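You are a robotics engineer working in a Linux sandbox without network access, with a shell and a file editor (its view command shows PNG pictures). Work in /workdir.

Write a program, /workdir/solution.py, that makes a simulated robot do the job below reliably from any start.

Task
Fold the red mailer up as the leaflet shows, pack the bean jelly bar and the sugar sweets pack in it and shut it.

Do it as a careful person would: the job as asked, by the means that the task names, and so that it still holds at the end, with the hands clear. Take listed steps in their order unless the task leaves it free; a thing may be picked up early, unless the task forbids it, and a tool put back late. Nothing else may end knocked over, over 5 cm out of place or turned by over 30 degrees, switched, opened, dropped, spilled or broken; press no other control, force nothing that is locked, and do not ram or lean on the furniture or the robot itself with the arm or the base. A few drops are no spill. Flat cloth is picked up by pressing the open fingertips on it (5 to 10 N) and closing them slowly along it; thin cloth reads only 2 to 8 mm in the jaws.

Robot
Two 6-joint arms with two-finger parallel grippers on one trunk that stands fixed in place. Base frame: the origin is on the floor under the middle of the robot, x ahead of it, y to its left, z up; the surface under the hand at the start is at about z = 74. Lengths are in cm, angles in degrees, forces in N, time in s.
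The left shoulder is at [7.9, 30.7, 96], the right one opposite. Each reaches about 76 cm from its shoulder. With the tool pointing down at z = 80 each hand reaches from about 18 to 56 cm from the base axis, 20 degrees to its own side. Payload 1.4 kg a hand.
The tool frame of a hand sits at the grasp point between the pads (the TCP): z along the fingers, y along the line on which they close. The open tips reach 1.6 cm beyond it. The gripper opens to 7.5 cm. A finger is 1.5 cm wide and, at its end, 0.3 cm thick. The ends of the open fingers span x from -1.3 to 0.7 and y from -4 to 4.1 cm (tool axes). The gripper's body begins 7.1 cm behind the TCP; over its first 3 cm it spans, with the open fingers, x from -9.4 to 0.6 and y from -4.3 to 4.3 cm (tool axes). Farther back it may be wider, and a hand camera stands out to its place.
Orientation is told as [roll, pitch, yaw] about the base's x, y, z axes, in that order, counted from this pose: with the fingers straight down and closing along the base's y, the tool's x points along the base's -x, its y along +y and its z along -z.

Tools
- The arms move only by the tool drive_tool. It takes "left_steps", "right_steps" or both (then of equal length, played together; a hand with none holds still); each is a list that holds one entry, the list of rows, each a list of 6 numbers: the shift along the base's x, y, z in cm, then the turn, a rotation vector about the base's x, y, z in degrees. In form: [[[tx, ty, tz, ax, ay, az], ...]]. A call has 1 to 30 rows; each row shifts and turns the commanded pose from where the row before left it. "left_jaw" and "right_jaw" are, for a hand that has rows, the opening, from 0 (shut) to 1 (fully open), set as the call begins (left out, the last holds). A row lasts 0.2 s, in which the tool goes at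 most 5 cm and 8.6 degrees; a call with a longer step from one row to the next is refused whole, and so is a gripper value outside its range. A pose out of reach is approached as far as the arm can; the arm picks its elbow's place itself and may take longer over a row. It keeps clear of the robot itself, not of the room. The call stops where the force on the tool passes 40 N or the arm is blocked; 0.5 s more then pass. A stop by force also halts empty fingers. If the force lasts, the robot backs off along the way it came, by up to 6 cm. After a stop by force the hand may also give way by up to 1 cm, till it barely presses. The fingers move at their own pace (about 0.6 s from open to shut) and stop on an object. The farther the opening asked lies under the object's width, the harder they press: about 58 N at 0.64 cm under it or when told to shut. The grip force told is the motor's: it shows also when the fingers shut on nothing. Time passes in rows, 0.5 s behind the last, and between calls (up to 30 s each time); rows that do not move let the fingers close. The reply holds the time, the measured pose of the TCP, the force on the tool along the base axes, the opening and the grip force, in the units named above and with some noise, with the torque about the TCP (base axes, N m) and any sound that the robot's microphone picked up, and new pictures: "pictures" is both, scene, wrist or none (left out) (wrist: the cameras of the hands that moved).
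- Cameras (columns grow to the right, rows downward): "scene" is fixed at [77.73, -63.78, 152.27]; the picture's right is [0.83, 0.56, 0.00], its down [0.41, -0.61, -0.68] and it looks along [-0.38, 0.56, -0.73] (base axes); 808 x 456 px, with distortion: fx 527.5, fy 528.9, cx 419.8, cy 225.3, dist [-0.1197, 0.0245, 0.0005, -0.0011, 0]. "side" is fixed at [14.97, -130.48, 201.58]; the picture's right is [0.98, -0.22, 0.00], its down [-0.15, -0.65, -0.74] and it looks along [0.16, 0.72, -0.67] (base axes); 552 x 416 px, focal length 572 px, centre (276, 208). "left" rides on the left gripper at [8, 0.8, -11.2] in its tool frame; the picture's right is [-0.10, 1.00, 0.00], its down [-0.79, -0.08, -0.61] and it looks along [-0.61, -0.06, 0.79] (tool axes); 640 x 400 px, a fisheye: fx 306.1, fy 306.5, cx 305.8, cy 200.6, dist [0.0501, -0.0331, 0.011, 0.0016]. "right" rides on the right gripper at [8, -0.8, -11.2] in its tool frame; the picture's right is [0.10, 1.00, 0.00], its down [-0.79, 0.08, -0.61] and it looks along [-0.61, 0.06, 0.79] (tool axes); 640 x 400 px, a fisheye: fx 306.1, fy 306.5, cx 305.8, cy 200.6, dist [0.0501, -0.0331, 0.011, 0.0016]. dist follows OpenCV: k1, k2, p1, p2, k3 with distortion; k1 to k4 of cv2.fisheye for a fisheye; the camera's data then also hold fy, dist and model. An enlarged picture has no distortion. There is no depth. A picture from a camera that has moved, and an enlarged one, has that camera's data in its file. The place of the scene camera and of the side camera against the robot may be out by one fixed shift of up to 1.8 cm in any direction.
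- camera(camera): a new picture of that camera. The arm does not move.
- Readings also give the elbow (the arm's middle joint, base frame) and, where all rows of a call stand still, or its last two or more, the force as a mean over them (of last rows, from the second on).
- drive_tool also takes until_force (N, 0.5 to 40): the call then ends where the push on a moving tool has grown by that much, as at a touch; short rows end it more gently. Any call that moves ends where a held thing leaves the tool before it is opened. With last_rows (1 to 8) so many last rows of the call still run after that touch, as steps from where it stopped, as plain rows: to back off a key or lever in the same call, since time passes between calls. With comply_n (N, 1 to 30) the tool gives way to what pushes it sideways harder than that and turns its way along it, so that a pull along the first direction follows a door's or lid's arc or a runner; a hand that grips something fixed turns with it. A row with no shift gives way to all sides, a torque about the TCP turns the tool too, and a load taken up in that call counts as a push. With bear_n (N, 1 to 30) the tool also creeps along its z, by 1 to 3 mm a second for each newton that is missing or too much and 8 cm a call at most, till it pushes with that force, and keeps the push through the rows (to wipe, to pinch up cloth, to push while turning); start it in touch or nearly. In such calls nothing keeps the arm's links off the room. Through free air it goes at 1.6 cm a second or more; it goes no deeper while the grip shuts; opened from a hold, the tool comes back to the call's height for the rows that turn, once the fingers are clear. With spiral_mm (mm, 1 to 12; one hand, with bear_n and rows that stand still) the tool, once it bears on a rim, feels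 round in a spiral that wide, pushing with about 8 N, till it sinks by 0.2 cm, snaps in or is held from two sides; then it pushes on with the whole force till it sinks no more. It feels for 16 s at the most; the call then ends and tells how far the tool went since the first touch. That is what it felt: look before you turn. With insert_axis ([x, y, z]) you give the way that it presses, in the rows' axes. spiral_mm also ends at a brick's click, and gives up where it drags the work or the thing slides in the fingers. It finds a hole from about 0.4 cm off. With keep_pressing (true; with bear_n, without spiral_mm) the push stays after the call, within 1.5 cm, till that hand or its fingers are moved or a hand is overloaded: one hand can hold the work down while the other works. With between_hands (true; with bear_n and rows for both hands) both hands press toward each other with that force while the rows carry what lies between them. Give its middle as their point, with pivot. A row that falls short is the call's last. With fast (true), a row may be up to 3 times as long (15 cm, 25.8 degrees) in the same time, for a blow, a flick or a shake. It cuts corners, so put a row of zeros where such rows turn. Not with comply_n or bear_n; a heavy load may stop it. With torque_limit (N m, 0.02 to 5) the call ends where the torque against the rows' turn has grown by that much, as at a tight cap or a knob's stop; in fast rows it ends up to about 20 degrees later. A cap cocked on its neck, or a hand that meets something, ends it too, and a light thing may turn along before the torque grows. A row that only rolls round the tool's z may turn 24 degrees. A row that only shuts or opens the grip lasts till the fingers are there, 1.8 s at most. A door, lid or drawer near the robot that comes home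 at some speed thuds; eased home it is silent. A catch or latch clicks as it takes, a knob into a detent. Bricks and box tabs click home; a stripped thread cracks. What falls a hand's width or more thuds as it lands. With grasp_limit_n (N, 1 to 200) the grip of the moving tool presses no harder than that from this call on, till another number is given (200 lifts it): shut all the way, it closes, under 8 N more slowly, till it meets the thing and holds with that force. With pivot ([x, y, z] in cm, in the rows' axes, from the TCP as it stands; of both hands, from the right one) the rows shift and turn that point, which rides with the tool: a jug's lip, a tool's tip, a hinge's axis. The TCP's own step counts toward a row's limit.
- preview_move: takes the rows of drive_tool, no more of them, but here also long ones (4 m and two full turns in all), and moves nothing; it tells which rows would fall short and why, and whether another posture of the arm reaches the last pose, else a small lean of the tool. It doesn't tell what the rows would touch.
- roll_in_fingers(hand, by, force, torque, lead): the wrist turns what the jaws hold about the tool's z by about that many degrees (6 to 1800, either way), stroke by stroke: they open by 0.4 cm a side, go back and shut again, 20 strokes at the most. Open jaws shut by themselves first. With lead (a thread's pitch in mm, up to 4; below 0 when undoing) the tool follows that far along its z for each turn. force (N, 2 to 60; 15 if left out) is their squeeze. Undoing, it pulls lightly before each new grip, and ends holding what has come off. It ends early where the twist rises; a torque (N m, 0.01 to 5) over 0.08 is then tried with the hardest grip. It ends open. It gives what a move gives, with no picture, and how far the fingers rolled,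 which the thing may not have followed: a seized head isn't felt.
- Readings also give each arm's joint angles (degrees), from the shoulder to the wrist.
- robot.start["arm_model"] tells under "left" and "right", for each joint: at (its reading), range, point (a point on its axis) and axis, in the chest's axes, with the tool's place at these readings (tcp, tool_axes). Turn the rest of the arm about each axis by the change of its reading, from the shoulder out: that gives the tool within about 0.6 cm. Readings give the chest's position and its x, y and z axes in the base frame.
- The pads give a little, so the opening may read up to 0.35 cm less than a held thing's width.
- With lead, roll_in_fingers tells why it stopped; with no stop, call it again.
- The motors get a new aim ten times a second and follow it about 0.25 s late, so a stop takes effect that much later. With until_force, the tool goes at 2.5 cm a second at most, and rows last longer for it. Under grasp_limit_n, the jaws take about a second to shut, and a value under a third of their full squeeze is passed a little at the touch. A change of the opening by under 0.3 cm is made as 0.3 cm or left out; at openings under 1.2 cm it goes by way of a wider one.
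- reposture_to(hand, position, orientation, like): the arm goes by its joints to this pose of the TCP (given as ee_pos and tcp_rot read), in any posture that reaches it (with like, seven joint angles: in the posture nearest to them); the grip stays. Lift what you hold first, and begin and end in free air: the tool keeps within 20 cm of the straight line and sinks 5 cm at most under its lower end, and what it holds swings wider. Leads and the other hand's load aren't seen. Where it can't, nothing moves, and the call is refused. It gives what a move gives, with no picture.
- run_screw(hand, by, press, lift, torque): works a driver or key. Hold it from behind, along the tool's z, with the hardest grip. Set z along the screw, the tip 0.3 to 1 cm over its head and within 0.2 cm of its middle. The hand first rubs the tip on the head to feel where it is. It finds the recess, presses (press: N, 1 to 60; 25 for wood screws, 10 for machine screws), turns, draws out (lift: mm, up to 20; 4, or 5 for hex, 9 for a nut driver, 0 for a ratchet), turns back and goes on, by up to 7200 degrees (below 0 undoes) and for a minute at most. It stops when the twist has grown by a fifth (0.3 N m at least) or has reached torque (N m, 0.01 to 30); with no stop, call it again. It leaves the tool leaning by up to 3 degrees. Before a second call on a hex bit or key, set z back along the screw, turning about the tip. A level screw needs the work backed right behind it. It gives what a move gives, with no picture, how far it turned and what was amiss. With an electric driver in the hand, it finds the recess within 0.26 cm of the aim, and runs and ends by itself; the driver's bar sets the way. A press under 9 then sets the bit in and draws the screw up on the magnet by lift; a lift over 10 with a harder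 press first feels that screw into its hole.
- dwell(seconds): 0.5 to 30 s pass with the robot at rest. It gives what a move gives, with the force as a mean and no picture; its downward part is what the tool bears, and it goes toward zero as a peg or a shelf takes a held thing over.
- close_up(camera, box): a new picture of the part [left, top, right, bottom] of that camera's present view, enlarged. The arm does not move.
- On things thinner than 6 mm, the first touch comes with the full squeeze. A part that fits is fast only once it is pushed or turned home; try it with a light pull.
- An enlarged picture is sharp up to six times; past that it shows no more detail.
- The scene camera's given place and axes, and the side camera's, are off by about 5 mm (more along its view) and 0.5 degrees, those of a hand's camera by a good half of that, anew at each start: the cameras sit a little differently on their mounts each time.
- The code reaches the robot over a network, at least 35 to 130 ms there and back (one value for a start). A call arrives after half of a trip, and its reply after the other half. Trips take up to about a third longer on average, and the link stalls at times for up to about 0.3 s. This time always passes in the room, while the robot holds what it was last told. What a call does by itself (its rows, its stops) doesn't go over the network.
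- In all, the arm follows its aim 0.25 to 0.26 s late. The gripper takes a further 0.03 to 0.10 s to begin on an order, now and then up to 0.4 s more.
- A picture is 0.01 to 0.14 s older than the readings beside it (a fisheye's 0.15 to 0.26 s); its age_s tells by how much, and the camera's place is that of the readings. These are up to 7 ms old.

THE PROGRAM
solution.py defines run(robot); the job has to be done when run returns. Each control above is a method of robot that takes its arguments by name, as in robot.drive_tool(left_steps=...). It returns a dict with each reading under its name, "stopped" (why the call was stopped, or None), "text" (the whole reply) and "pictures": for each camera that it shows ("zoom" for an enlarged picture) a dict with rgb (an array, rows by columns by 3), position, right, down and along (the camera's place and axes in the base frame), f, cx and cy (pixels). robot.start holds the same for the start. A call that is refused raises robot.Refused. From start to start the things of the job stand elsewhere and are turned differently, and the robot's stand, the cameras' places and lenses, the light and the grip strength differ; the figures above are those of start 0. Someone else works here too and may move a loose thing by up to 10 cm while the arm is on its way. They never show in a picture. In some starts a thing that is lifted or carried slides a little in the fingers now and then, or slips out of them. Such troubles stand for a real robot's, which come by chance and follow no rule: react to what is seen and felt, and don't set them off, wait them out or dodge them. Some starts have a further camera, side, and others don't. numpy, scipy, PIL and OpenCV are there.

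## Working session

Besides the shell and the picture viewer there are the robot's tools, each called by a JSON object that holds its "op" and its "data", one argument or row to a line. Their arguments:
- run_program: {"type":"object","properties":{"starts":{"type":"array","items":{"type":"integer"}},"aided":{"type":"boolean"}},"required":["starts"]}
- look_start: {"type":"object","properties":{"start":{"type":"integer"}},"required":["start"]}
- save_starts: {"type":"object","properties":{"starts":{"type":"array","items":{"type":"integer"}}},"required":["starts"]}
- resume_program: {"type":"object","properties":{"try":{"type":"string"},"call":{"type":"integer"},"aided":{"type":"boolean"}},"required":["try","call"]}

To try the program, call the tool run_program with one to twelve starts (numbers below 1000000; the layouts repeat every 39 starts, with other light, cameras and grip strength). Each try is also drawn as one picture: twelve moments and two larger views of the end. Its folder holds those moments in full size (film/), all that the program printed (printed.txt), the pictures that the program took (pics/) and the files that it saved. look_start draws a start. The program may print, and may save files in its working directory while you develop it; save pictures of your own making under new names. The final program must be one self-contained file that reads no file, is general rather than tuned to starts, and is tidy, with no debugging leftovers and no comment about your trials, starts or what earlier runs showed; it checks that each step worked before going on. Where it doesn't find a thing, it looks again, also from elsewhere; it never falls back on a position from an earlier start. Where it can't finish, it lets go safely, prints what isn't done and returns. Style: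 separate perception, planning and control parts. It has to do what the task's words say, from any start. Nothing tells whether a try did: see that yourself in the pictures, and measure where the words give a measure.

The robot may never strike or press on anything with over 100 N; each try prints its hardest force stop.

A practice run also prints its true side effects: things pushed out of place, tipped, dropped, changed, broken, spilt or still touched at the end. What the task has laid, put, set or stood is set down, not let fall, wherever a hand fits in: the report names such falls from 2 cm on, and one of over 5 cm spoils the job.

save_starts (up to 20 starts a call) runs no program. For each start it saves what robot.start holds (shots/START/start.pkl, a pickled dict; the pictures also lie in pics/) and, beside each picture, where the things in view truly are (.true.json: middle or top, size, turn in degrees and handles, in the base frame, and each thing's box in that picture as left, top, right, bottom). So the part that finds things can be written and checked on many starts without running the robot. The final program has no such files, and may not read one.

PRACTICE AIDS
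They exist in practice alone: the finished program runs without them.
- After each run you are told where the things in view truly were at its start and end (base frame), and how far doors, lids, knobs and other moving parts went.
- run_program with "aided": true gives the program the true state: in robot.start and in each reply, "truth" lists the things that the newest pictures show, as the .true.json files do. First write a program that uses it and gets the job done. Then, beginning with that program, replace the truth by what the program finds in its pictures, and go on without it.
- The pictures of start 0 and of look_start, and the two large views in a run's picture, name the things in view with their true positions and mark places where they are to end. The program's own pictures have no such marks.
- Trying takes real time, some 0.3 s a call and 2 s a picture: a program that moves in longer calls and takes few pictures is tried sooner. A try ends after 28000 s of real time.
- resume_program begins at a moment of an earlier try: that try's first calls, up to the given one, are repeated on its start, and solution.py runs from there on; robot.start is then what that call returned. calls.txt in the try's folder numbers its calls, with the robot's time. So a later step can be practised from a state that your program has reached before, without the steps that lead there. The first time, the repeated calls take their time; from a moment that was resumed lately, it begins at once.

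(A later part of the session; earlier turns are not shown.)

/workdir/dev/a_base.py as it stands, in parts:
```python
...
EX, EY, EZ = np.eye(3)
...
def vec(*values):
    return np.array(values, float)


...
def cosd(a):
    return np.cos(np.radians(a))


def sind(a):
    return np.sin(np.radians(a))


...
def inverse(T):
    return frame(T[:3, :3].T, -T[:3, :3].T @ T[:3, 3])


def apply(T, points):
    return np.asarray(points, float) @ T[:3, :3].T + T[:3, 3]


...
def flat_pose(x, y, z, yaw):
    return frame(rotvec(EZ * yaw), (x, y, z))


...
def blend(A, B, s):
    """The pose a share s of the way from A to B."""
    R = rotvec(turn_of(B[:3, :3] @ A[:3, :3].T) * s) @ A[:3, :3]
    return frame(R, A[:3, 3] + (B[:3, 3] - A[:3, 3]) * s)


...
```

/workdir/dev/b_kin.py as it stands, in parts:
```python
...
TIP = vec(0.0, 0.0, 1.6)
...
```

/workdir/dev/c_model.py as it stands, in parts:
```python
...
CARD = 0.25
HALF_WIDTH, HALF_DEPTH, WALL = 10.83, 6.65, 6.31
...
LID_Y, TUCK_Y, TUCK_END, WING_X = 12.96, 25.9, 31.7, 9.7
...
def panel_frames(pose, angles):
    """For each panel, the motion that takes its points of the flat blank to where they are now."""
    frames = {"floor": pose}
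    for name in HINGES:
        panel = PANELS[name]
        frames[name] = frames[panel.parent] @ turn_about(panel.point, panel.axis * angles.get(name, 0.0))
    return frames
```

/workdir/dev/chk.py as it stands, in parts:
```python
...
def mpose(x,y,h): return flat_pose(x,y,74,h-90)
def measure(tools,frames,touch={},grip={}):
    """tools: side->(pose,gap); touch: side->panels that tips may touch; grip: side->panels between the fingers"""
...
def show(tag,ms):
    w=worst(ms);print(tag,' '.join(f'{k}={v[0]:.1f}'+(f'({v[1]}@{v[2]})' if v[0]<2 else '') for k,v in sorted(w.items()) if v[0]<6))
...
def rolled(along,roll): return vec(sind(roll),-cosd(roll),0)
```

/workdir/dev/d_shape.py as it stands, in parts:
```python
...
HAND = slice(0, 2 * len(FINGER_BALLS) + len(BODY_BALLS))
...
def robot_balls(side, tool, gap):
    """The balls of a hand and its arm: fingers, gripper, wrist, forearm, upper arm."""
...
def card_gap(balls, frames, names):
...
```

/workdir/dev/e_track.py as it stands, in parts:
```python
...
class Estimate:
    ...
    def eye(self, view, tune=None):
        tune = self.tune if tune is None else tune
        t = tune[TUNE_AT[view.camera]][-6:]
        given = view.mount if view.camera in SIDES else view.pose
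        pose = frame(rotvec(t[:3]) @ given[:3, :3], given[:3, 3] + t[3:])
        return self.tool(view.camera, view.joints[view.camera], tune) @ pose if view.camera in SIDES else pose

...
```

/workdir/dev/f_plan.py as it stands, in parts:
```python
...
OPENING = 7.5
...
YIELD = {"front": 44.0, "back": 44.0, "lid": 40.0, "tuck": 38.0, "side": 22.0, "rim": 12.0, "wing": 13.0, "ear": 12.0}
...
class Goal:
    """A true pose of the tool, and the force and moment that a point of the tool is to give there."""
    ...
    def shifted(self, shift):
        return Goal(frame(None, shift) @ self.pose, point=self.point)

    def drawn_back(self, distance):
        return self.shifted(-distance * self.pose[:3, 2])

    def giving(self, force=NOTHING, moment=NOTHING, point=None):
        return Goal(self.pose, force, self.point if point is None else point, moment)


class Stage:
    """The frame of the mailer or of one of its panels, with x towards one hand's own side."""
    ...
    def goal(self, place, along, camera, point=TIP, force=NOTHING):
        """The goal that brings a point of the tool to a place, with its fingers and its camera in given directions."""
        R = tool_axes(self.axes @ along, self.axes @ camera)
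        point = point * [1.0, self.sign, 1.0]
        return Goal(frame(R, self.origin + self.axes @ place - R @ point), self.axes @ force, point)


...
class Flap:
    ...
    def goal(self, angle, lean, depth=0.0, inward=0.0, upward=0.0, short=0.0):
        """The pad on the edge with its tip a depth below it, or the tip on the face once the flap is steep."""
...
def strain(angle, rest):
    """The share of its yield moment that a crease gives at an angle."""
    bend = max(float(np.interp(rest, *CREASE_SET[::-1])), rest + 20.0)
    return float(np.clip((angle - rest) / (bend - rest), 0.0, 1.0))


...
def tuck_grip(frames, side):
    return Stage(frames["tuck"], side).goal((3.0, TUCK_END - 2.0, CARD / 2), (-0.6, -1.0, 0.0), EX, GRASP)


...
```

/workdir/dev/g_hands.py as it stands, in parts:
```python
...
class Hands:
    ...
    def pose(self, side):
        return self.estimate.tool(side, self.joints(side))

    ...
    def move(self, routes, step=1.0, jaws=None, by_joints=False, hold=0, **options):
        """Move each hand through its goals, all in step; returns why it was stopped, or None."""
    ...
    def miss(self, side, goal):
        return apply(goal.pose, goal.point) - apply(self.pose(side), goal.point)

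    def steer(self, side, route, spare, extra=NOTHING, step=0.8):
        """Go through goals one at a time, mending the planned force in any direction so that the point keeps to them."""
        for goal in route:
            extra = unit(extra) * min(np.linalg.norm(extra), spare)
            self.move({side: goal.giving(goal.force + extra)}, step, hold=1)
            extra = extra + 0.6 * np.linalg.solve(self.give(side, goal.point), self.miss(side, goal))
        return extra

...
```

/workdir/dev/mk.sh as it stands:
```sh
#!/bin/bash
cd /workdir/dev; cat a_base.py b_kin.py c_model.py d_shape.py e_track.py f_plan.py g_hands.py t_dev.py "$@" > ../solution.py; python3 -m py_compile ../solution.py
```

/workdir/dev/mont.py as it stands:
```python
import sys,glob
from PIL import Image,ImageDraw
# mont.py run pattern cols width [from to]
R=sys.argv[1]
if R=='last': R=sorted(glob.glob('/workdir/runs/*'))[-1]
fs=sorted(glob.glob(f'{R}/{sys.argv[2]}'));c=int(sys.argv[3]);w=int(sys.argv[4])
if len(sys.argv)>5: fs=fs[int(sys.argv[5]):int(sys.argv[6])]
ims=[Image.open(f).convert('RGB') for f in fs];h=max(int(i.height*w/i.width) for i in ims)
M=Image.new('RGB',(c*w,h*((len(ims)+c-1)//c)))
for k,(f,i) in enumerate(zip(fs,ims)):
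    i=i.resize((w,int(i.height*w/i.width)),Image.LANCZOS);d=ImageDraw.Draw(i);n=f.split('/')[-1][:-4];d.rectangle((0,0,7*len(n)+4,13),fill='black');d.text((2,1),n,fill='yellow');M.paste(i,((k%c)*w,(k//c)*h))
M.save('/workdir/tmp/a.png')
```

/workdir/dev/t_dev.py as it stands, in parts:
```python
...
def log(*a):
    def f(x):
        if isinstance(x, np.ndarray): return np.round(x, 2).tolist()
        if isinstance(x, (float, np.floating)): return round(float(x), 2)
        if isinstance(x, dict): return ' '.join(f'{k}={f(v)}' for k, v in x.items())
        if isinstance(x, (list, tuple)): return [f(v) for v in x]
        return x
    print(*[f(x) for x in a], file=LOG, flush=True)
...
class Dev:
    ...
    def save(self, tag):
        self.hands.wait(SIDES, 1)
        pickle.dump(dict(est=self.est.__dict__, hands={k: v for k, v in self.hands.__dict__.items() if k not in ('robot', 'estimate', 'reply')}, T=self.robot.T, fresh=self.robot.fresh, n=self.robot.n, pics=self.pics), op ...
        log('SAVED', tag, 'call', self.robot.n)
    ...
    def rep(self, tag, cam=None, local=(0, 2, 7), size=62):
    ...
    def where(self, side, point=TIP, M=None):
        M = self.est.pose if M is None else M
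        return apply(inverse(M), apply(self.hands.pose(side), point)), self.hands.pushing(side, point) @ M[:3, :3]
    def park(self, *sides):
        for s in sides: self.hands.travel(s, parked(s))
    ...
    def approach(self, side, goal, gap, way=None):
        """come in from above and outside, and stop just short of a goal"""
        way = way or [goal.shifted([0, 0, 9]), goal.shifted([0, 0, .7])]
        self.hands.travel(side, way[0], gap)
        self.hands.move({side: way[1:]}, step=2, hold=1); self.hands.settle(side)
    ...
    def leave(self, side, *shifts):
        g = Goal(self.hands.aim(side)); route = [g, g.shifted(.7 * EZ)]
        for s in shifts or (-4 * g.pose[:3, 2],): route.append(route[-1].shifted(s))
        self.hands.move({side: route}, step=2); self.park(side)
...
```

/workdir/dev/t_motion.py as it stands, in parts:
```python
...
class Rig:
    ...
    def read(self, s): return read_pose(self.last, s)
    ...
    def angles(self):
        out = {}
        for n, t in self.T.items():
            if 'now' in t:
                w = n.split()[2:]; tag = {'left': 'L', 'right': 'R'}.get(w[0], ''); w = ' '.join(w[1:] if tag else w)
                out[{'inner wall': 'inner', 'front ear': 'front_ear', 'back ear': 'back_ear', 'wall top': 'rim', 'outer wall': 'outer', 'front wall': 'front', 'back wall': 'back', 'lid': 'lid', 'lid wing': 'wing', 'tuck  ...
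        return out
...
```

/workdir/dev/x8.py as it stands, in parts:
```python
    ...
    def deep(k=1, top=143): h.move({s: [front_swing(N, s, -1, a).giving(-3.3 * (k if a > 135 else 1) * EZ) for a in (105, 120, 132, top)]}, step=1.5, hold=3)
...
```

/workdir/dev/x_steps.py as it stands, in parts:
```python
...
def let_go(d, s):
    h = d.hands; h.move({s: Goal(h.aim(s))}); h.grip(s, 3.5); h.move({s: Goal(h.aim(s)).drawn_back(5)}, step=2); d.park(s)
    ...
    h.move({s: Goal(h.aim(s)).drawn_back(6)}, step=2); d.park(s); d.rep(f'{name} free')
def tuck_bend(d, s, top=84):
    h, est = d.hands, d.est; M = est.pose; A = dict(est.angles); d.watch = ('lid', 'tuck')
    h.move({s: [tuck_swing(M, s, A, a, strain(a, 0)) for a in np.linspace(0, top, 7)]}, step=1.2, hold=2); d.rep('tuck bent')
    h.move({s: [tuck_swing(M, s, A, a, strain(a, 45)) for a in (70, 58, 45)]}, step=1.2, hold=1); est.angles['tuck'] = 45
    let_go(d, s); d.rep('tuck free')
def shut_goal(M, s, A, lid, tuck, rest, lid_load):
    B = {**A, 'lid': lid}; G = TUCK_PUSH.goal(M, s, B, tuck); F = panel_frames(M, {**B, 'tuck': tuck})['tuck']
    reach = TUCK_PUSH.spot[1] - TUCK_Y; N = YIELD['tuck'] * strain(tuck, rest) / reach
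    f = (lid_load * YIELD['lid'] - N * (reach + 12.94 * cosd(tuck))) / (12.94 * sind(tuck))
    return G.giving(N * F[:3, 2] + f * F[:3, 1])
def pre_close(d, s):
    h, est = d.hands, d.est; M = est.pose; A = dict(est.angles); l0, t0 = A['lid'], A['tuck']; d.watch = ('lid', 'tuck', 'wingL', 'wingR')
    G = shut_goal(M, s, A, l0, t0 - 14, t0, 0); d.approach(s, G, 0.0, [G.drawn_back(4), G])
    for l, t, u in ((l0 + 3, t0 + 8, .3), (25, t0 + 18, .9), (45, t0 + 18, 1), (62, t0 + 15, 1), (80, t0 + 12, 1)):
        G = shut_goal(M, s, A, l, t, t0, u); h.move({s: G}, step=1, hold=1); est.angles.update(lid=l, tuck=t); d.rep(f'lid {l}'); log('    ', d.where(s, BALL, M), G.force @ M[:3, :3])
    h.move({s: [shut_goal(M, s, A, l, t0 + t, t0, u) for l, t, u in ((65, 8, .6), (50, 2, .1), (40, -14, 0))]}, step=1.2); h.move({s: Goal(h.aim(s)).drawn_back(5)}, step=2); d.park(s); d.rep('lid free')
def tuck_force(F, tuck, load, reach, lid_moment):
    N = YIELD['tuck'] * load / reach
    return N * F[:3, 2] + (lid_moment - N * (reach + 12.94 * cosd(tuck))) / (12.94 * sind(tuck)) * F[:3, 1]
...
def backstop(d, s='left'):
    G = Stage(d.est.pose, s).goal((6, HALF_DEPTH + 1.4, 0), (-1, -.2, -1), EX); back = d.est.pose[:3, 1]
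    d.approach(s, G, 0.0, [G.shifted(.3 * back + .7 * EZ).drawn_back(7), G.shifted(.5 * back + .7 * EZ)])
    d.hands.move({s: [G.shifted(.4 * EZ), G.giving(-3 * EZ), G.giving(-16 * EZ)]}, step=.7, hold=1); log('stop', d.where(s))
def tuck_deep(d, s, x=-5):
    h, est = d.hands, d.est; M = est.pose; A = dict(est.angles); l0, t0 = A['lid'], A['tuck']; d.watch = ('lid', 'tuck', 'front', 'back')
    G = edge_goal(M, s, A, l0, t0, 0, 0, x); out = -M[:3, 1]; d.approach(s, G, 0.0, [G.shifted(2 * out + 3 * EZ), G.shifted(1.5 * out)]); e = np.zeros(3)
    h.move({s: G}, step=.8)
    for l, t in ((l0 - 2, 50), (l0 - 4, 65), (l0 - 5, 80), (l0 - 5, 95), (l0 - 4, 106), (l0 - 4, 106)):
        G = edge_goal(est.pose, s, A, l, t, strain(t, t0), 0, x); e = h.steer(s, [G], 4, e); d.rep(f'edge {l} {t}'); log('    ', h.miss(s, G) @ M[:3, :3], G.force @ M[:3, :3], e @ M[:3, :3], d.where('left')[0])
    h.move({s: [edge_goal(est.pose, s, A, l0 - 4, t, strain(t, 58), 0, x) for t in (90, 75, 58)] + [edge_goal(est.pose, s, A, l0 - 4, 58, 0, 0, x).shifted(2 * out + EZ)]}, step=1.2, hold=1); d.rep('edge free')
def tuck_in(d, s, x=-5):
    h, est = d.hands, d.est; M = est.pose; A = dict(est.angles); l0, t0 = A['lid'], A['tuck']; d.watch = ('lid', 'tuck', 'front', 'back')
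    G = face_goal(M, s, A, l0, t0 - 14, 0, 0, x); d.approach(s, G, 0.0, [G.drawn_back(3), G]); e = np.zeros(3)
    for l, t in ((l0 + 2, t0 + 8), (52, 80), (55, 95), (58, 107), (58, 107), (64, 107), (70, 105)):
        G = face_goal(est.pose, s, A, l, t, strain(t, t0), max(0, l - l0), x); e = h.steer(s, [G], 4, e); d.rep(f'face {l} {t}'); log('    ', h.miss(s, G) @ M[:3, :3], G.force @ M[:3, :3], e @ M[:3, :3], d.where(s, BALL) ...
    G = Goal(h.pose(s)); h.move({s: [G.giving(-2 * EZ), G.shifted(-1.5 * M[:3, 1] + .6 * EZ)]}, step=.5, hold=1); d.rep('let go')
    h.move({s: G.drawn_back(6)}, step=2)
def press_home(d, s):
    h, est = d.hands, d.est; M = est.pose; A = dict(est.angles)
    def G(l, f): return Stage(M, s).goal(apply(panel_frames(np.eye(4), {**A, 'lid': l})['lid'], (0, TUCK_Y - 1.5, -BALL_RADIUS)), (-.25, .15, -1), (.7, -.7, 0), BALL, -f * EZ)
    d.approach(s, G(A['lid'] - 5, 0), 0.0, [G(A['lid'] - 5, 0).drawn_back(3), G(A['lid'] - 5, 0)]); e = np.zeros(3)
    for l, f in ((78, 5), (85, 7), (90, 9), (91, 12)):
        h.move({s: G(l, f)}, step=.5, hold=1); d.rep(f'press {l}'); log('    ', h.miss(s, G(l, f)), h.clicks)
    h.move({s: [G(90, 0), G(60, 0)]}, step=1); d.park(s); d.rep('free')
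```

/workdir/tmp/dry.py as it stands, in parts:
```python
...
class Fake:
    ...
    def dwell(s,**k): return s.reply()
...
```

```bash
cd /workdir; cat > tmp/p21.py <<'E'
exec(open('/workdir/dev/chk.py').read())
exec(open('/workdir/dev/x_steps.py').read())
A=dict(front=89.2,back=90,wingR=95,wingL=95,**{k+t:90 for k in ('front_ear','back_ear','outer','rim','inner') for t in 'LR'})
def bend(M,turns=(0,.3,.6,.8,1)):
    ms=[]
    for (lid,t),u in zip(((8,0),(8,18),(9,36),(10,54),(11,69)),turns):
        F=panel_frames(blend(mpose(40,-1,0),M,u),{**A,'lid':lid,'tuck':t})
        ms.append(measure({'right':(tuck_grip(F,'right').pose,.2)},F,grip={'right':('tuck',)}))
    return ms
def stop(M,x): return Stage(M,'left').goal((x[3],HALF_DEPTH+x[4],0),(x[0],x[1],-1),rolled(0,x[2]))
def chain(M,S,gap,x=0):
    out=[]
    for f,l,t in ((edge_goal,47,35),(edge_goal,42,80),(edge_goal,43,108),(face_goal,46,50),(face_goal,55,95),(face_goal,70,105)):
        F=panel_frames(M,{**A,'lid':l,'tuck':t})
        out.append(measure({'left':(S.pose,gap),'right':(f(M,'right',A,l,t,0,0,x).pose,0)},F,grip={'left':('back','floor')},touch={'right':('tuck','front')}))
    return out
def contact(M,S,gap):
    b=robot_balls('left',S.pose,gap); L=apply(inverse(M),b[:,:3]); F=panel_frames(M,{**A,'lid':45})
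    g=np.array([card_gap(b[i:i+1],F,('back',)) for i in range(HAND.stop)]); i=np.argsort(g)[:2]
    return [(int(j),float(round(g[j],1)),np.round(L[j],1).tolist()) for j in i]
if __name__=='__main__':
  for h in (25,35,45,60):
    for c in ((38,-2),(40,-5),(36,-3)):
        M=mpose(*c,h); show(f'{h} {c} bend',bend(M)); show('   turn first',bend(M,(1,1,1,1,1)))
        for x,gap in (([0,-.7,180,0,1.3],5),([-.8,-.4,90,3,.7],0)):
            S=stop(M,x); show(f'   {x}',chain(M,S,gap))
  print(contact(M,stop(M,[0,-.7,180,0,1.3]),5))
E
python3 tmp/p21.py
```

```text
25 (38, -2) bend rcard=3.6 rslack=1.8(@4)
   turn first rcard=3.6 rslack=1.8(@4)
   [0, -0.7, 180, 0, 1.3] hands=1.7(@2) lcard=-0.2(lid:8@1) lslack=-1.6(@0) ltable=3.8 rcard=0.2(tuck:16@2) rslack=2.4 rtrunk=3.5
   [-0.8, -0.4, 90, 3, 0.7] hands=4.0 lcard=0.7(lid:26@1) ltable=3.0 rcard=0.2(tuck:16@2) rslack=2.4 rtrunk=3.5
25 (40, -5) bend rcard=3.6 rslack=1.9(@4)
   turn first rcard=3.6 rslack=1.6(@0)
   [0, -0.7, 180, 0, 1.3] hands=1.9(@2) lcard=-0.2(lid:8@1) lslack=-3.0(@0) ltable=3.8 rcard=0.2(tuck:16@2) rslack=2.1 rtrunk=4.6
   [-0.8, -0.4, 90, 3, 0.7] hands=4.3 lcard=0.7(lid:26@1) lslack=5.8 ltable=3.0 rcard=0.2(tuck:16@2) rslack=2.1 rtrunk=4.6
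25 (36, -3) bend rcard=3.6 rslack=1.5(@4) rtrunk=4.9
   turn first rcard=3.6 rslack=1.5(@4) rtrunk=4.9
   [0, -0.7, 180, 0, 1.3] hands=1.9(@2) lcard=-0.2(lid:8@1) lslack=-1.5(@0) ltable=3.8 rcard=0.2(tuck:16@2) rslack=1.8(@5) rtrunk=1.9(@5)
   [-0.8, -0.4, 90, 3, 0.7] hands=4.0 lcard=0.7(lid:26@1) ltable=3.0 rcard=0.2(tuck:16@2) rslack=1.8(@5) rtrunk=1.9(@5)
35 (38, -2) bend rcard=3.6 rslack=2.2
   turn first rcard=3.6 rslack=0.9(@0)
   [0, -0.7, 180, 0, 1.3] hands=2.1 lcard=-0.2(lid:21@1) lslack=-0.5(@0) ltable=3.8 rcard=0.2(tuck:16@2) rslack=2.0 rtrunk=3.9
   [-0.8, -0.4, 90, 3, 0.7] hands=4.3 lcard=0.7(lid:26@1) ltable=3.0 rcard=0.2(tuck:16@2) rslack=2.0 rtrunk=3.9
35 (40, -5) bend rcard=3.6 rslack=2.6
   turn first rcard=3.6 rslack=0.3(@0)
   [0, -0.7, 180, 0, 1.3] hands=2.6 lcard=-0.2(lid:21@1) lslack=-1.3(@0) ltable=3.8 rcard=0.2(tuck:16@2) rslack=1.9(@5) rtrunk=5.4
   [-0.8, -0.4, 90, 3, 0.7] hands=4.5 lcard=0.7(lid:26@1) ltable=3.0 rcard=0.2(tuck:16@2) rslack=1.9(@5) rtrunk=5.4
35 (36, -3) bend rcard=3.6 rslack=1.9(@4)
   turn first rcard=3.6 rslack=1.4(@0)
   [0, -0.7, 180, 0, 1.3] hands=2.2 lcard=-0.2(lid:21@1) lslack=-0.2(@0) ltable=3.8 rcard=0.2(tuck:16@2) rslack=1.4(@5) rtrunk=2.2
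   [-0.8, -0.4, 90, 3, 0.7] hands=4.3 lcard=0.7(lid:26@1) ltable=3.0 rcard=0.2(tuck:16@2) rslack=1.4(@5) rtrunk=2.2
45 (38, -2) bend rcard=3.6 rslack=2.7
   turn first rcard=3.6 rslack=-0.6(@0)
   [0, -0.7, 180, 0, 1.3] hands=2.7 lcard=-0.2(lid:21@1) lslack=0.8(@0) ltable=3.8 rcard=0.2(tuck:16@2) rslack=2.1 rtrunk=4.7
   [-0.8, -0.4, 90, 3, 0.7] hands=4.7 lcard=0.7(lid:26@1) ltable=3.0 rcard=0.2(tuck:16@2) rslack=2.1 rtrunk=4.7
45 (40, -5) bend rcard=3.6 rslack=2.3
   turn first rcard=3.6 rslack=-1.2(@0)
   [0, -0.7, 180, 0, 1.3] hands=3.0 lcard=-0.2(lid:8@1) lslack=0.7(@0) ltable=3.8 rcard=0.2(tuck:16@2) rslack=2.1
   [-0.8, -0.4, 90, 3, 0.7] hands=5.0 lcard=0.7(lid:26@1) ltable=3.0 rcard=0.2(tuck:16@2) rslack=2.1
45 (36, -3) bend rcard=3.6 rslack=2.6
   turn first rcard=3.6 rslack=0.2(@0)
   [0, -0.7, 180, 0, 1.3] hands=2.8 lcard=-0.2(lid:21@1) lslack=1.1(@0) ltable=3.8 rcard=0.2(tuck:16@2) rslack=1.4(@5) rtrunk=2.9
   [-0.8, -0.4, 90, 3, 0.7] hands=4.7 lcard=0.7(lid:26@1) ltable=3.0 rcard=0.2(tuck:16@2) rslack=1.4(@5) rtrunk=2.9
60 (38, -2) bend rcard=3.6 rslack=1.0(@4)
   turn first rcard=3.6 rslack=-3.1(@0)
   [0, -0.7, 180, 0, 1.3] hands=3.4 lcard=-0.2(lid:21@1) lslack=2.9 ltable=3.8 rcard=0.2(tuck:16@2) rslack=0.6(@0)
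   [-0.8, -0.4, 90, 3, 0.7] hands=5.1 lcard=0.7(lid:26@1) lslack=5.5 ltable=3.0 rcard=0.2(tuck:16@2) rslack=0.6(@0)
60 (40, -5) bend rcard=3.6 rslack=-0.4(@4)
   turn first rcard=3.6 rslack=-3.4(@0)
   [0, -0.7, 180, 0, 1.3] hands=3.5 lcard=-0.2(lid:21@1) lslack=3.2 ltable=3.8 rcard=0.2(tuck:16@2) rslack=-0.2(@0)
   [-0.8, -0.4, 90, 3, 0.7] hands=5.2 lcard=0.7(lid:26@1) ltable=3.0 rcard=0.2(tuck:16@2) rslack=-0.2(@0)
60 (36, -3) bend rcard=3.6 rslack=0.8(@4)
   turn first rcard=3.6 rslack=-1.8(@0)
   [0, -0.7, 180, 0, 1.3] hands=3.4 lcard=-0.2(lid:8@1) lslack=3.2 ltable=3.8 rcard=0.2(tuck:16@2) rslack=0.7(@0) rtrunk=4.8
   [-0.8, -0.4, 90, 3, 0.7] hands=5.0 lcard=0.7(lid:26@1) lslack=5.1 ltable=3.0 ltrunk=5.3 rcard=0.2(tuck:16@2) rslack=0.7(@0) rtrunk=4.8
[(21, -0.1, [-3.2, 7.5, 6.4]), (8, -0.1, [3.2, 7.5, 6.4])]
```

```bash
cd /workdir; cat > tmp/p22.py <<'E'
__name__='x';exec(open('/workdir/tmp/p21.py').read())
for h in (0,10,20,30):
    for c in ((37,0),(40,0),(43,0),(40,-4)):
        M=mpose(*c,h); S=stop(M,[-.8,-.35,90,3,.7]); show(f'{h} {c}',chain(M,S,0,-1.5))
print(contact(M,S,0))
E
python3 tmp/p22.py
```

```text
0 (37, 0) hands=1.0(@2) lcard=0.3(lid:26@1) lslack=3.2 ltable=3.0 rcard=0.2(tuck:16@2) rslack=4.2 rtrunk=1.2(@5)
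0 (40, 0) hands=1.0(@2) lcard=0.3(lid:26@1) lslack=1.4(@0) ltable=3.0 rcard=0.2(tuck:16@2) rslack=3.8 rtrunk=3.6
0 (43, 0) hands=1.6(@2) lcard=0.3(lid:26@1) lslack=-0.4(@0) ltable=3.0 rcard=0.2(tuck:16@2) rslack=3.4
0 (40, -4) hands=1.6(@2) lcard=0.3(lid:26@1) lslack=0.6(@0) ltable=3.0 rcard=0.2(tuck:16@2) rslack=4.1 rtrunk=3.6
10 (37, 0) hands=1.9(@2) lcard=0.3(lid:26@1) lslack=5.5 ltable=3.0 rcard=0.2(tuck:16@2) rslack=4.0 rtrunk=1.2(@5)
10 (40, 0) hands=1.9(@2) lcard=0.3(lid:26@1) lslack=3.7 ltable=3.0 rcard=0.2(tuck:16@2) rslack=3.7 rtrunk=3.7
10 (43, 0) hands=2.0(@2) lcard=0.3(lid:26@1) lslack=1.8(@0) ltable=3.0 rcard=0.2(tuck:16@2) rslack=3.3
10 (40, -4) hands=2.3 lcard=0.3(lid:26@1) lslack=3.0 ltable=3.0 rcard=0.2(tuck:16@2) rslack=3.6 rtrunk=3.7
20 (37, 0) hands=2.6 lcard=0.3(lid:26@1) ltable=3.0 rcard=0.2(tuck:16@2) rslack=3.4 rtrunk=1.7(@5)
20 (40, 0) hands=2.7 lcard=0.3(lid:26@1) ltable=3.0 rcard=0.2(tuck:16@2) rslack=3.4 rtrunk=4.3
20 (43, 0) hands=2.7 lcard=0.3(lid:26@1) lslack=4.2 ltable=3.0 rcard=0.2(tuck:16@2) rslack=3.0
20 (40, -4) hands=3.0 lcard=0.3(lid:26@1) lslack=5.3 ltable=3.0 rcard=0.2(tuck:16@2) rslack=2.8 rtrunk=4.3
30 (37, 0) hands=3.4 lcard=0.3(lid:26@1) ltable=3.0 rcard=0.2(tuck:16@2) rslack=2.7 rtrunk=2.2
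30 (40, 0) hands=3.4 lcard=0.3(lid:26@1) ltable=3.0 rcard=0.2(tuck:16@2) rslack=3.1 rtrunk=4.8
30 (43, 0) hands=3.5 lcard=0.3(lid:26@1) ltable=3.0 rcard=0.2(tuck:16@2) rslack=2.7
30 (40, -4) hands=3.6 lcard=0.3(lid:26@1) ltable=3.0 rcard=0.2(tuck:16@2) rslack=2.3 rtrunk=4.7
[(13, 0.0, [-3.3, 7.3, 0.4]), (14, 0.1, [-3.9, 7.6, 1.3])]
```

```bash
cd /workdir; python3 - <<'E'
p='dev/x_steps.py'; s=open(p).read()
a=s.index('def tuck_bend'); b=s.index('def shut_goal')
s=s[:a]+'''def tuck_bend(d, s, top=66):
    h, est = d.hands, d.est; M = est.pose; A = dict(est.angles); d.watch = ('lid', 'tuck'); N = flat_pose(39, -2, 74, -60); l0 = A['lid']
    def G(u, lid, tuck, load):
        P = blend(M, N, u); F = panel_frames(P, {**A, 'lid': lid, 'tuck': tuck}); g = tuck_grip(F, s)
        return g.giving(P[:3, :3] @ vec(0, 1.2, -4) * load, 30 * load * P[:3, 0], apply(inverse(g.pose) @ F['tuck'], (0, TUCK_Y, CARD / 2)))
    h.move({s: [G(u, l0, 8 * u, 0) for u in (0, .25, .5, .75, 1)]}, step=1.2, hold=1); est.pose = N; d.rep('turned')
    h.move({s: [G(1, l0 + (14 - l0) * strain(a, 0), a, strain(a, 0)) for a in np.linspace(8, top, 7)]}, step=1.2, hold=2); d.rep('tuck bent')
    h.move({s: [G(1, 11, a, strain(a, 35)) for a in (55, 45, 35)]}, step=1.2, hold=1); est.angles['tuck'] = 35
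    let_go(d, s); d.rep('tuck free')
'''+s[b:]
s=s.replace("goal((6, HALF_DEPTH + 1.4, 0), (-1, -.2, -1), EX)","goal((3, HALF_DEPTH + .8, 0), (-.8, -.35, -1), EX)")
s=s.replace("[G.shifted(.3 * back + .7 * EZ).drawn_back(7), G.shifted(.5 * back + .7 * EZ)]","[G.shifted(1.5 * back + .7 * EZ).drawn_back(7), G.shifted(.6 * back + .7 * EZ)]")
s=s.replace("x=-5","x=-2").replace("N = YIELD['tuck'] * load / reach","N = 26 * load / reach")
open(p,'w').write(s)
E
cat > dev/x23.py <<'E'
def run(robot):
    d = Dev(robot, '/workdir/runs/065_start0/wingL.pkl'); h = d.hands; d.watch = ('lid', 'tuck')
    tuck_bend(d, 'right'); pre_close(d, 'right'); d.save('ajar')
    backstop(d); d.rep('stop'); tuck_deep(d, 'right'); d.save('deep'); tuck_in(d, 'right'); d.save('in')
    if d.est.angles['lid'] > 62: press_home(d, 'right')
    d.leave('left', d.est.pose[:3, :3] @ vec(-5, 4, 6)); d.robot.dwell(seconds=20); d.rep('end')
E
dev/mk.sh x_steps.py x23.py; python3 tmp/dry.py 0 2>&1 | tail -30
```

```text
1 {'rcard': 0.7} ['move:1022', 'tuck_bend:1461', 'run:1512']
9 {'rslack': 0.7} ['move:1022', 'travel:1114', 'park:1231', 'let_go:1442']
11 {'rslack': 0.9} ['move:1022', 'travel:1114', 'approach:1244', 'pre_close:1472']
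83 {'lcard': -1.6} ['move:1022', 'leave:1252', 'run:1515']
calls 87 rows 355
```

{"op": "resume_program", "data": {
  "try": "065_start0",
  "call": 549,
  "aided": true
}}

```text
start 0: the program ran to its end; ended at 1187 s after 79 calls; force stops 0; side effects: none; picture: runs/067_start0/film.png
truly, at the start (base frame, cm): red mailer middle [33.7, -12.4, 74.1], turned -80.0 degrees; bean jelly bar middle [48.9, 19.3, 74.9], turned 72.0 degrees; red mailer inside top [34.1, -12.3, 74.3], turned -80.0 degrees; sugar sweets pack middle [55.3, -33.0, 74.9], turned 94.0 degrees; red mailer right inner wall middle [37.3, -33.0, 74.1], turned to 0.0 degrees (shut 90.0, open 0.0); red mailer right front ear middle [26.5, -27.4, 74.1], turned to -0.0 degrees (shut 90.0, open 0.0); red mailer right wall top middle [36.7, -29.6, 74.1], turned to 0.0 degrees (shut 90.0, open 0.0); red mailer right outer wall middle [36.1, -26.2, 74.1], turned to 0.0 degrees (shut 90.0, open 0.0); red mailer left inner wall middle [30.0, 8.2, 74.1], turned to 0.0 degrees (shut 90.0, open 0.0); red mailer left wall top middle [30.6, 4.8, 74.1], turned to 0.0 degrees (shut 90.0, open 0.0); red mailer right back ear middle [45.5, -24.0, 74.1], turned to 0.0 degrees (shut 90.0, open 0.0); red mailer left outer wall middle [31.2, 1.4, 74.1], turned to 0.0 degrees (shut 90.0, open 0.0); red mailer left back ear middle [40.9, 2.5, 74.1], turned to 0.0 degrees (shut 90.0, open 0.0); red mailer front wall middle [24.0, -14.1, 74.1], turned to 0.0 degrees (shut 90.0, open 0.0)
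truly, at the end (base frame, cm): red mailer middle [40.7, -1.9, 74.1], turned -56.0 degrees; bean jelly bar middle [43.7, 0.8, 75.2], turned 124.0 degrees; red mailer inside top [41.1, -1.6, 74.3], turned -56.0 degrees; sugar sweets pack middle [39.3, -2.9, 75.2], turned 122.0 degrees; red mailer tuck flap middle [36.6, -4.7, 89.3], turned to 60.7 degrees (shut 90.0, open 0.0); red mailer front wall middle [35.2, -5.6, 77.3], turned to 89.5 degrees (shut 90.0, open 0.0); red mailer lid middle [42.5, -0.7, 85.2], turned to 41.9 degrees (shut 90.0, open 0.0); red mailer left lid wing middle [35.6, 6.3, 83.7], turned to 90.6 degrees (shut 90.0, open 0.0); red mailer right lid wing middle [46.2, -9.3, 83.8], turned to 103.2 degrees (shut 90.0, open 0.0); red mailer left wall top middle [34.8, 6.8, 80.5], turned to 88.1 degrees (shut 90.0, open 0.0); red mailer right front ear middle [43.6, -12.6, 77.2], turned to 89.6 degrees (shut 90.0, open 0.0); red mailer right wall top middle [46.6, -10.6, 80.4], turned to 91.4 degrees (shut 90.0, open 0.0); red mailer left inner wall middle [35.0, 6.5, 77.4], turned to 91.2 degrees (shut 90.0, open 0.0); red mailer left outer wall middle [34.6, 7.1, 77.3], turned to 89.6 degrees (shut 90.0, open 0.0); red mailer right inner wall middle [46.4, -10.3, 77.3], turned to 87.9 degrees (shut 90.0, open 0.0); red mailer right outer wall middle [46.8, -10.9, 77.3], turned to 89.6 degrees (shut 90.0, open 0.0)
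truly, parts that move: red mailer right inner wall turns from 90 (shut) to 0 (open) degrees: 0 at the start, 0 to 87.9 on the way, 87.9 at the end; red mailer right front ear turns from 90 (shut) to 0 (open) degrees: -0 at the start, -0 to 89.6 on the way, 89.6 at the end; red mailer right wall top turns from 90 (shut) to 0 (open) degrees: 0 at the start, 0 to 91.5 on the way, 91.4 at the end; red mailer right outer wall turns from 90 (shut) to 0 (open) degrees: 0 at the start, 0 to 89.6 on the way, 89.6 at the end; red mailer left inner wall turns from 90 (shut) to 0 (open) degrees: 0 at the start, 0 to 91.2 on the way, 91.2 at the end; red mailer left wall top turns from 90 (shut) to 0 (open) degrees: 0 at the start, 0 to 88.1 on the way, 88.1 at the end; red mailer right back ear turns from 90 (shut) to 0 (open) degrees: 0 at the start, 0 to 0 on the way, 0 at the end; red mailer left outer wall turns from 90 (shut) to 0 (open) degrees: 0 at the start, 0 to 89.6 on the way, 89.6 at the end
```

```bash
cd /workdir; cat runs/067_start0/log.txt; python3 dev/mont.py last 'pics/*zoom.png' 6 300
```

```text
[551] turned: [38.7, -2.5, 74.0, 28.7, 0.0] front=89.5 back=90.0 lid=8.9 tuck=4.3 front_earR=89.6 back_earR=89.6 outerR=89.6 rimR=91.4 innerR=87.9 wingR=103.4 front_earL=89.6 back_earL=89.6 outerL=89.6 rimL=88.1 innerL=91.2 wingL=90.7
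[553] tuck bent: [39.8, -2.1, 74.0, 29.7, 0.0] lid=18.8 tuck=58.5
[559] tuck free: [39.6, -2.1, 74.0, 29.8, 0.0] lid=10.3 tuck=28.2
[565] lid 13.3: [39.6, -2.1, 74.0, 29.8, 0.0] lid=15.6
     [[1.0, 1.81, 21.31], [0.1, -0.54, -2.01]] [0.0, 1.01, -4.76]
[567] lid 25: [39.6, -2.1, 74.0, 29.8, 0.0] lid=28.0
     [[1.11, -0.98, 19.55], [-0.23, 0.23, -5.25]] [-0.0, 2.67, -7.95]
[569] lid 45: [39.6, -2.1, 74.0, 29.8, 0.0] lid=40.7
     [[1.13, -3.38, 17.5], [-0.1, -0.25, -3.15]] [0.0, 4.8, -6.57]
[571] lid 62: [39.6, -2.1, 74.0, 29.8, 0.0] lid=55.6
     [[1.0, -4.84, 14.53], [-0.4, 0.78, -4.18]] [0.0, 4.97, -4.41]
[573] lid 80: [39.6, -2.1, 74.0, 29.8, 0.0] lid=79.2
     [[1.03, -6.64, 9.28], [-0.69, 1.77, -3.8]] [-0.0, 4.29, -2.65]
[577] lid free: [39.6, -2.1, 74.0, 29.8, 0.0] lid=42.5
SAVED ajar call 578
stop [[-3.13, 7.86, -0.21], [1.73, -0.56, -17.52]]
[584] stop: [39.6, -2.1, 74.0, 29.8, 0.0] 
[590] edge 40.5 50: [40.2, -1.8, 74.0, 29.1, 0.0] tuck=45.0
     [0.19, -0.73, -0.44] [0.0, 4.86, -3.2] [0.14, -0.53, -1.06] [-3.23, 7.18, -0.22]
[592] edge 38.5 65: [40.4, -1.8, 74.0, 30.8, 0.0] tuck=60.5
     [-0.23, 0.03, -0.04] [0.07, 5.3, -3.24] [-0.15, -0.51, -1.2] [-3.17, 7.05, -0.21]
[594] edge 37.5 80: [40.4, -1.8, 74.0, 30.8, 0.0] lid=41.0 tuck=74.2
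     [0.15, 0.4, -0.04] [-0.08, 4.64, -2.57] [0.07, -0.16, -1.36] [-3.17, 7.05, -0.21]
[596] edge 37.5 95: [40.4, -1.8, 74.0, 30.8, 0.0] tuck=93.2
     [0.09, 0.15, 0.15] [-0.07, 4.27, -2.12] [0.19, -0.05, -0.99] [-3.17, 7.05, -0.21]
[598] edge 38.5 106: [40.4, -1.8, 74.0, 30.9, 0.0] tuck=107.7
     [0.11, -0.26, 0.06] [-0.07, 4.16, -1.86] [0.31, -0.27, -0.76] [-3.2, 7.09, -0.21]
[600] edge 38.5 106: [40.4, -1.8, 74.0, 30.9, 0.0] lid=39.5 tuck=110.1
     [0.11, -0.44, 0.04] [-0.08, 4.16, -1.86] [0.41, -0.64, -0.53] [-3.2, 7.09, -0.21]
[602] edge free: [40.4, -1.8, 74.0, 30.9, 0.0] lid=36.9 tuck=58.5
SAVED deep call 603
[608] face 38.9 66.5: [40.4, -1.8, 74.0, 31.1, 0.0] lid=39.7
     [0.12, -0.37, -0.85] [0.0, 0.85, -0.75] [-0.11, 1.14, -2.21] [-2.16, -5.65, 16.55]
[610] face 52 80: [40.5, -1.8, 74.0, 31.2, 0.0] lid=57.3 tuck=70.4
     [0.07, -0.01, -0.1] [-0.01, 1.87, -1.79] [-0.08, 1.55, -2.76] [-2.12, -7.38, 11.81]
[612] face 55 95: [40.6, -1.8, 74.0, 31.9, 0.0] lid=61.2 tuck=87.2
     [0.03, 0.11, 0.04] [-0.02, 3.68, -2.41] [-0.06, 1.99, -3.15] [-2.16, -7.01, 10.15]
[614] face 58 107: [40.9, -1.9, 74.0, 33.4, 0.0] lid=54.8 tuck=106.1
     [-0.1, -0.07, -0.06] [-0.1, 5.31, -2.83] [-0.18, 1.91, -3.17] [-2.21, -6.17, 9.13]
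[616] face 58 107: [40.9, -1.9, 74.0, 33.4, 0.0] lid=52.7 tuck=108.6
     [0.03, -0.18, -0.1] [-0.24, 5.3, -2.83] [-0.12, 1.27, -2.66] [-2.03, -5.97, 9.17]
[618] face 64 107: [40.9, -1.9, 74.0, 33.5, 0.0] lid=42.0 tuck=60.7
     [0.17, -1.19, -1.27] [-0.25, 5.5, -2.74] [-0.08, 0.57, -3.26] [-2.13, -5.18, 9.0]
[620] face 70 105: [40.9, -1.9, 74.0, 33.5, 0.0] 
     [0.04, -0.57, -0.5] [-0.25, 5.42, -2.61] [-0.07, -0.1, -3.13] [-2.02, -6.0, 6.9]
[622] let go: [40.8, -1.9, 74.0, 33.4, 0.0] 
SAVED in call 624
[628] end: [40.7, -1.9, 74.0, 34.1, 0.0] 
```

View /workdir/tmp/a.png

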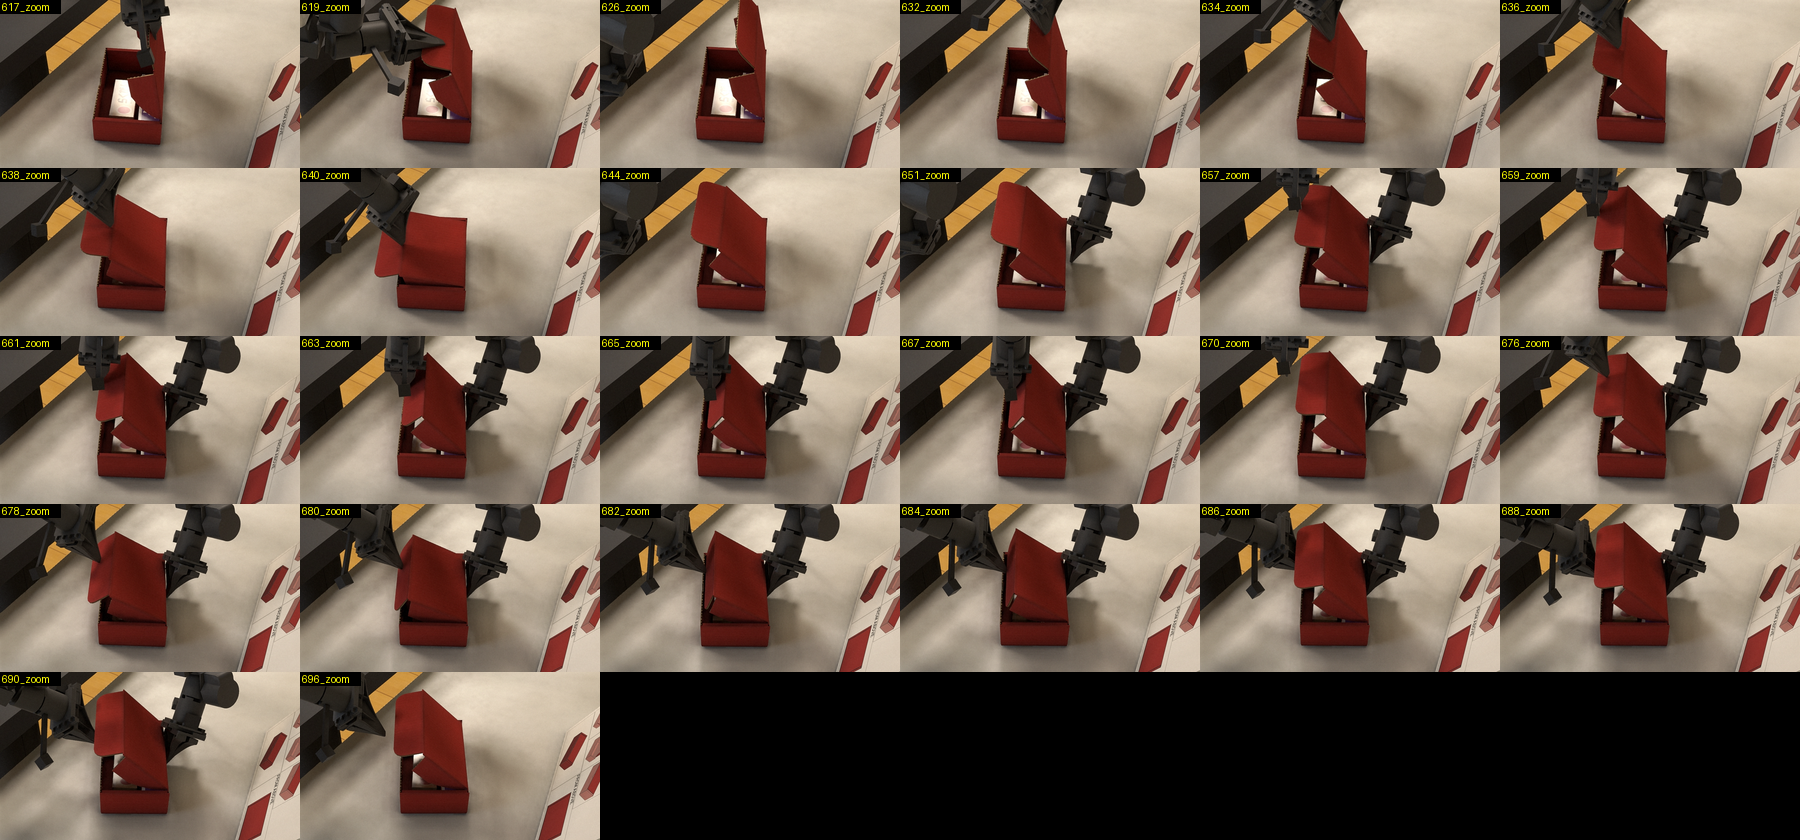

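```bash
cd /workdir; cat >> dev/x_steps.py <<'E'
def pinch_goal(M, s, A, lid, tuck, load, lid_moment, x=-2, reach=4.0, gap=4.7):
    F = panel_frames(np.eye(4), {**A, 'lid': lid, 'tuck': tuck})['tuck']; lean = max(lid, 56) - 31
    return Stage(M, s).goal(apply(F, (x, TUCK_Y + reach, 0)), (-.08, sind(lean), -cosd(lean)), EX, TIP + EY * gap / 2, tuck_force(F, tuck, load, reach, lid_moment))
def roof_goal(M, s, A, lid, force, x=-2, back=3.4):
    F = panel_frames(np.eye(4), {**A, 'lid': lid})['lid']; lean = np.interp(lid, (70, 90), (39, 30))
    return Stage(M, s).goal(apply(F, (x, TUCK_Y - back, 0)), (-.08, sind(lean), -cosd(lean)), EX, TIP - EY * OPENING / 2, force * F[:3, 2])
def tuck_in(d, s):
    h, est = d.hands, d.est; M = est.pose; A = dict(est.angles); l0, t0 = A['lid'], A['tuck']; d.watch = ('lid', 'tuck', 'front', 'back')
    G = pinch_goal(M, s, A, l0, t0 - 14, 0, 0); d.approach(s, G, 4.7, [G.drawn_back(3), G]); e = np.zeros(3)
    for l, t in ((l0 + 3, t0 + 3), (50, 75), (55, 92), (58, 107), (58, 107), (64, 107), (70, 104)):
        G = pinch_goal(est.pose, s, A, l, t, 1.15 * strain(t, t0), max(0, l - l0)); e = h.steer(s, [G], 4, e); d.rep(f'pinch {l} {t}'); log('    ', h.miss(s, G) @ M[:3, :3], G.force @ M[:3, :3], e @ M[:3, :3], d.where(s, G.point)[0])
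    d.save('in')
    if est.angles['lid'] < 62: return
    G = roof_goal(est.pose, s, A, 70, 4); h.move({s: G}, jaws={s: OPENING}, step=.5, hold=1); d.rep('roof'); e = np.zeros(3)
    for l, f in ((77, 6), (84, 7), (90, 8), (91, 11)):
        G = roof_goal(est.pose, s, A, l, f); e = h.steer(s, [G], 4, e); d.rep(f'roof {l}'); log('    ', h.miss(s, G) @ M[:3, :3], e @ M[:3, :3], h.clicks)
    h.move({s: [Goal(h.pose(s)), Goal(h.pose(s)).drawn_back(8)]}, step=1); d.park(s); d.rep('free')
E
cat > dev/x23.py <<'E'
def run(robot):
    d = Dev(robot, '/workdir/runs/067_start0/deep.pkl'); h = d.hands; d.watch = ('lid', 'tuck')
    tuck_in(d, 'right')
    d.leave('left', d.est.pose[:3, :3] @ vec(-5, 4, 6)); d.robot.dwell(seconds=20); d.rep('end')
E
dev/mk.sh x_steps.py x23.py; python3 tmp/dry.py 0 2>&1 | tail -30
```

```text
18 {'lcard': -1.5} ['move:1022', 'leave:1252', 'run:1530']
calls 22 rows 56
```

{"op": "resume_program", "data": {
  "try": "067_start0",
  "call": 603,
  "aided": true
}}

```text
start 0: the program ran to its end; ended at 1204 s after 42 calls; force stops 0; side effects: none; picture: runs/068_start0/film.png
truly, at the start (base frame, cm): red mailer middle [33.7, -12.4, 74.1], turned -80.0 degrees; bean jelly bar middle [48.9, 19.3, 74.9], turned 72.0 degrees; red mailer inside top [34.1, -12.3, 74.3], turned -80.0 degrees; sugar sweets pack middle [55.3, -33.0, 74.9], turned 94.0 degrees; red mailer right inner wall middle [37.3, -33.0, 74.1], turned to 0.0 degrees (shut 90.0, open 0.0); red mailer right front ear middle [26.5, -27.4, 74.1], turned to -0.0 degrees (shut 90.0, open 0.0); red mailer right wall top middle [36.7, -29.6, 74.1], turned to 0.0 degrees (shut 90.0, open 0.0); red mailer right outer wall middle [36.1, -26.2, 74.1], turned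 to 0.0 degrees (shut 90.0, open 0.0); red mailer left inner wall middle [30.0, 8.2, 74.1], turned to 0.0 degrees (shut 90.0, open 0.0); red mailer left wall top middle [30.6, 4.8, 74.1], turned to 0.0 degrees (shut 90.0, open 0.0); red mailer right back ear middle [45.5, -24.0, 74.1], turned to 0.0 degrees (shut 90.0, open 0.0); red mailer left outer wall middle [31.2, 1.4, 74.1], turned to 0.0 degrees (shut 90.0, open 0.0); red mailer left back ear middle [40.9, 2.5, 74.1], turned to 0.0 degrees (shut 90.0, open 0.0); red mailer front wall middle [24.0, -14.1, 74.1], turned to 0.0 degrees (shut 90.0, open 0.0)
truly, at the end (base frame, cm): red mailer middle [39.7, -2.5, 74.1], turned -54.0 degrees; bean jelly bar middle [42.9, 0.3, 75.2], turned 126.0 degrees; red mailer inside top [40.1, -2.3, 74.3], turned -54.0 degrees; sugar sweets pack middle [38.6, -3.6, 75.2], turned 124.0 degrees; red mailer tuck flap middle [35.6, -5.5, 88.9], turned to 65.7 degrees (shut 90.0, open 0.0); red mailer left lid wing middle [34.3, 5.4, 83.6], turned to 90.6 degrees (shut 90.0, open 0.0); red mailer right lid wing middle [45.3, -9.8, 83.7], turned to 103.1 degrees (shut 90.0, open 0.0); red mailer left wall top middle [33.6, 6.0, 80.5], turned to 88.1 degrees (shut 90.0, open 0.0); red mailer right wall top middle [45.9, -11.1, 80.4], turned to 91.4 degrees (shut 90.0, open 0.0); red mailer left outer wall middle [33.4, 6.3, 77.3], turned to 89.6 degrees (shut 90.0, open 0.0); red mailer front wall middle [34.4, -6.4, 77.3], turned to 90.9 degrees (shut 90.0, open 0.0); red mailer right outer wall middle [46.1, -11.4, 77.3], turned to 89.6 degrees (shut 90.0, open 0.0); red mailer left inner wall middle [33.8, 5.7, 77.4], turned to 91.2 degrees (shut 90.0, open 0.0); red mailer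 right inner wall middle [45.7, -10.8, 77.3], turned to 87.9 degrees (shut 90.0, open 0.0); red mailer lid middle [41.4, -1.4, 85.2], turned to 42.4 degrees (shut 90.0, open 0.0); red mailer back wall middle [45.1, 1.3, 77.3], turned to 91.2 degrees (shut 90.0, open 0.0)
truly, parts that move: red mailer right inner wall turns from 90 (shut) to 0 (open) degrees: 0 at the start, 0 to 87.9 on the way, 87.9 at the end; red mailer right front ear turns from 90 (shut) to 0 (open) degrees: -0 at the start, -0 to -0 on the way, -0 at the end; red mailer right wall top turns from 90 (shut) to 0 (open) degrees: 0 at the start, 0 to 91.5 on the way, 91.4 at the end; red mailer right outer wall turns from 90 (shut) to 0 (open) degrees: 0 at the start, 0 to 89.6 on the way, 89.6 at the end; red mailer left inner wall turns from 90 (shut) to 0 (open) degrees: 0 at the start, 0 to 91.2 on the way, 91.2 at the end; red mailer left wall top turns from 90 (shut) to 0 (open) degrees: 0 at the start, 0 to 88.1 on the way, 88.1 at the end; red mailer right back ear turns from 90 (shut) to 0 (open) degrees: 0 at the start, 0 to 89.6 on the way, 89.6 at the end; red mailer left outer wall turns from 90 (shut) to 0 (open) degrees: 0 at the start, 0 to 89.6 on the way, 89.6 at the end
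```

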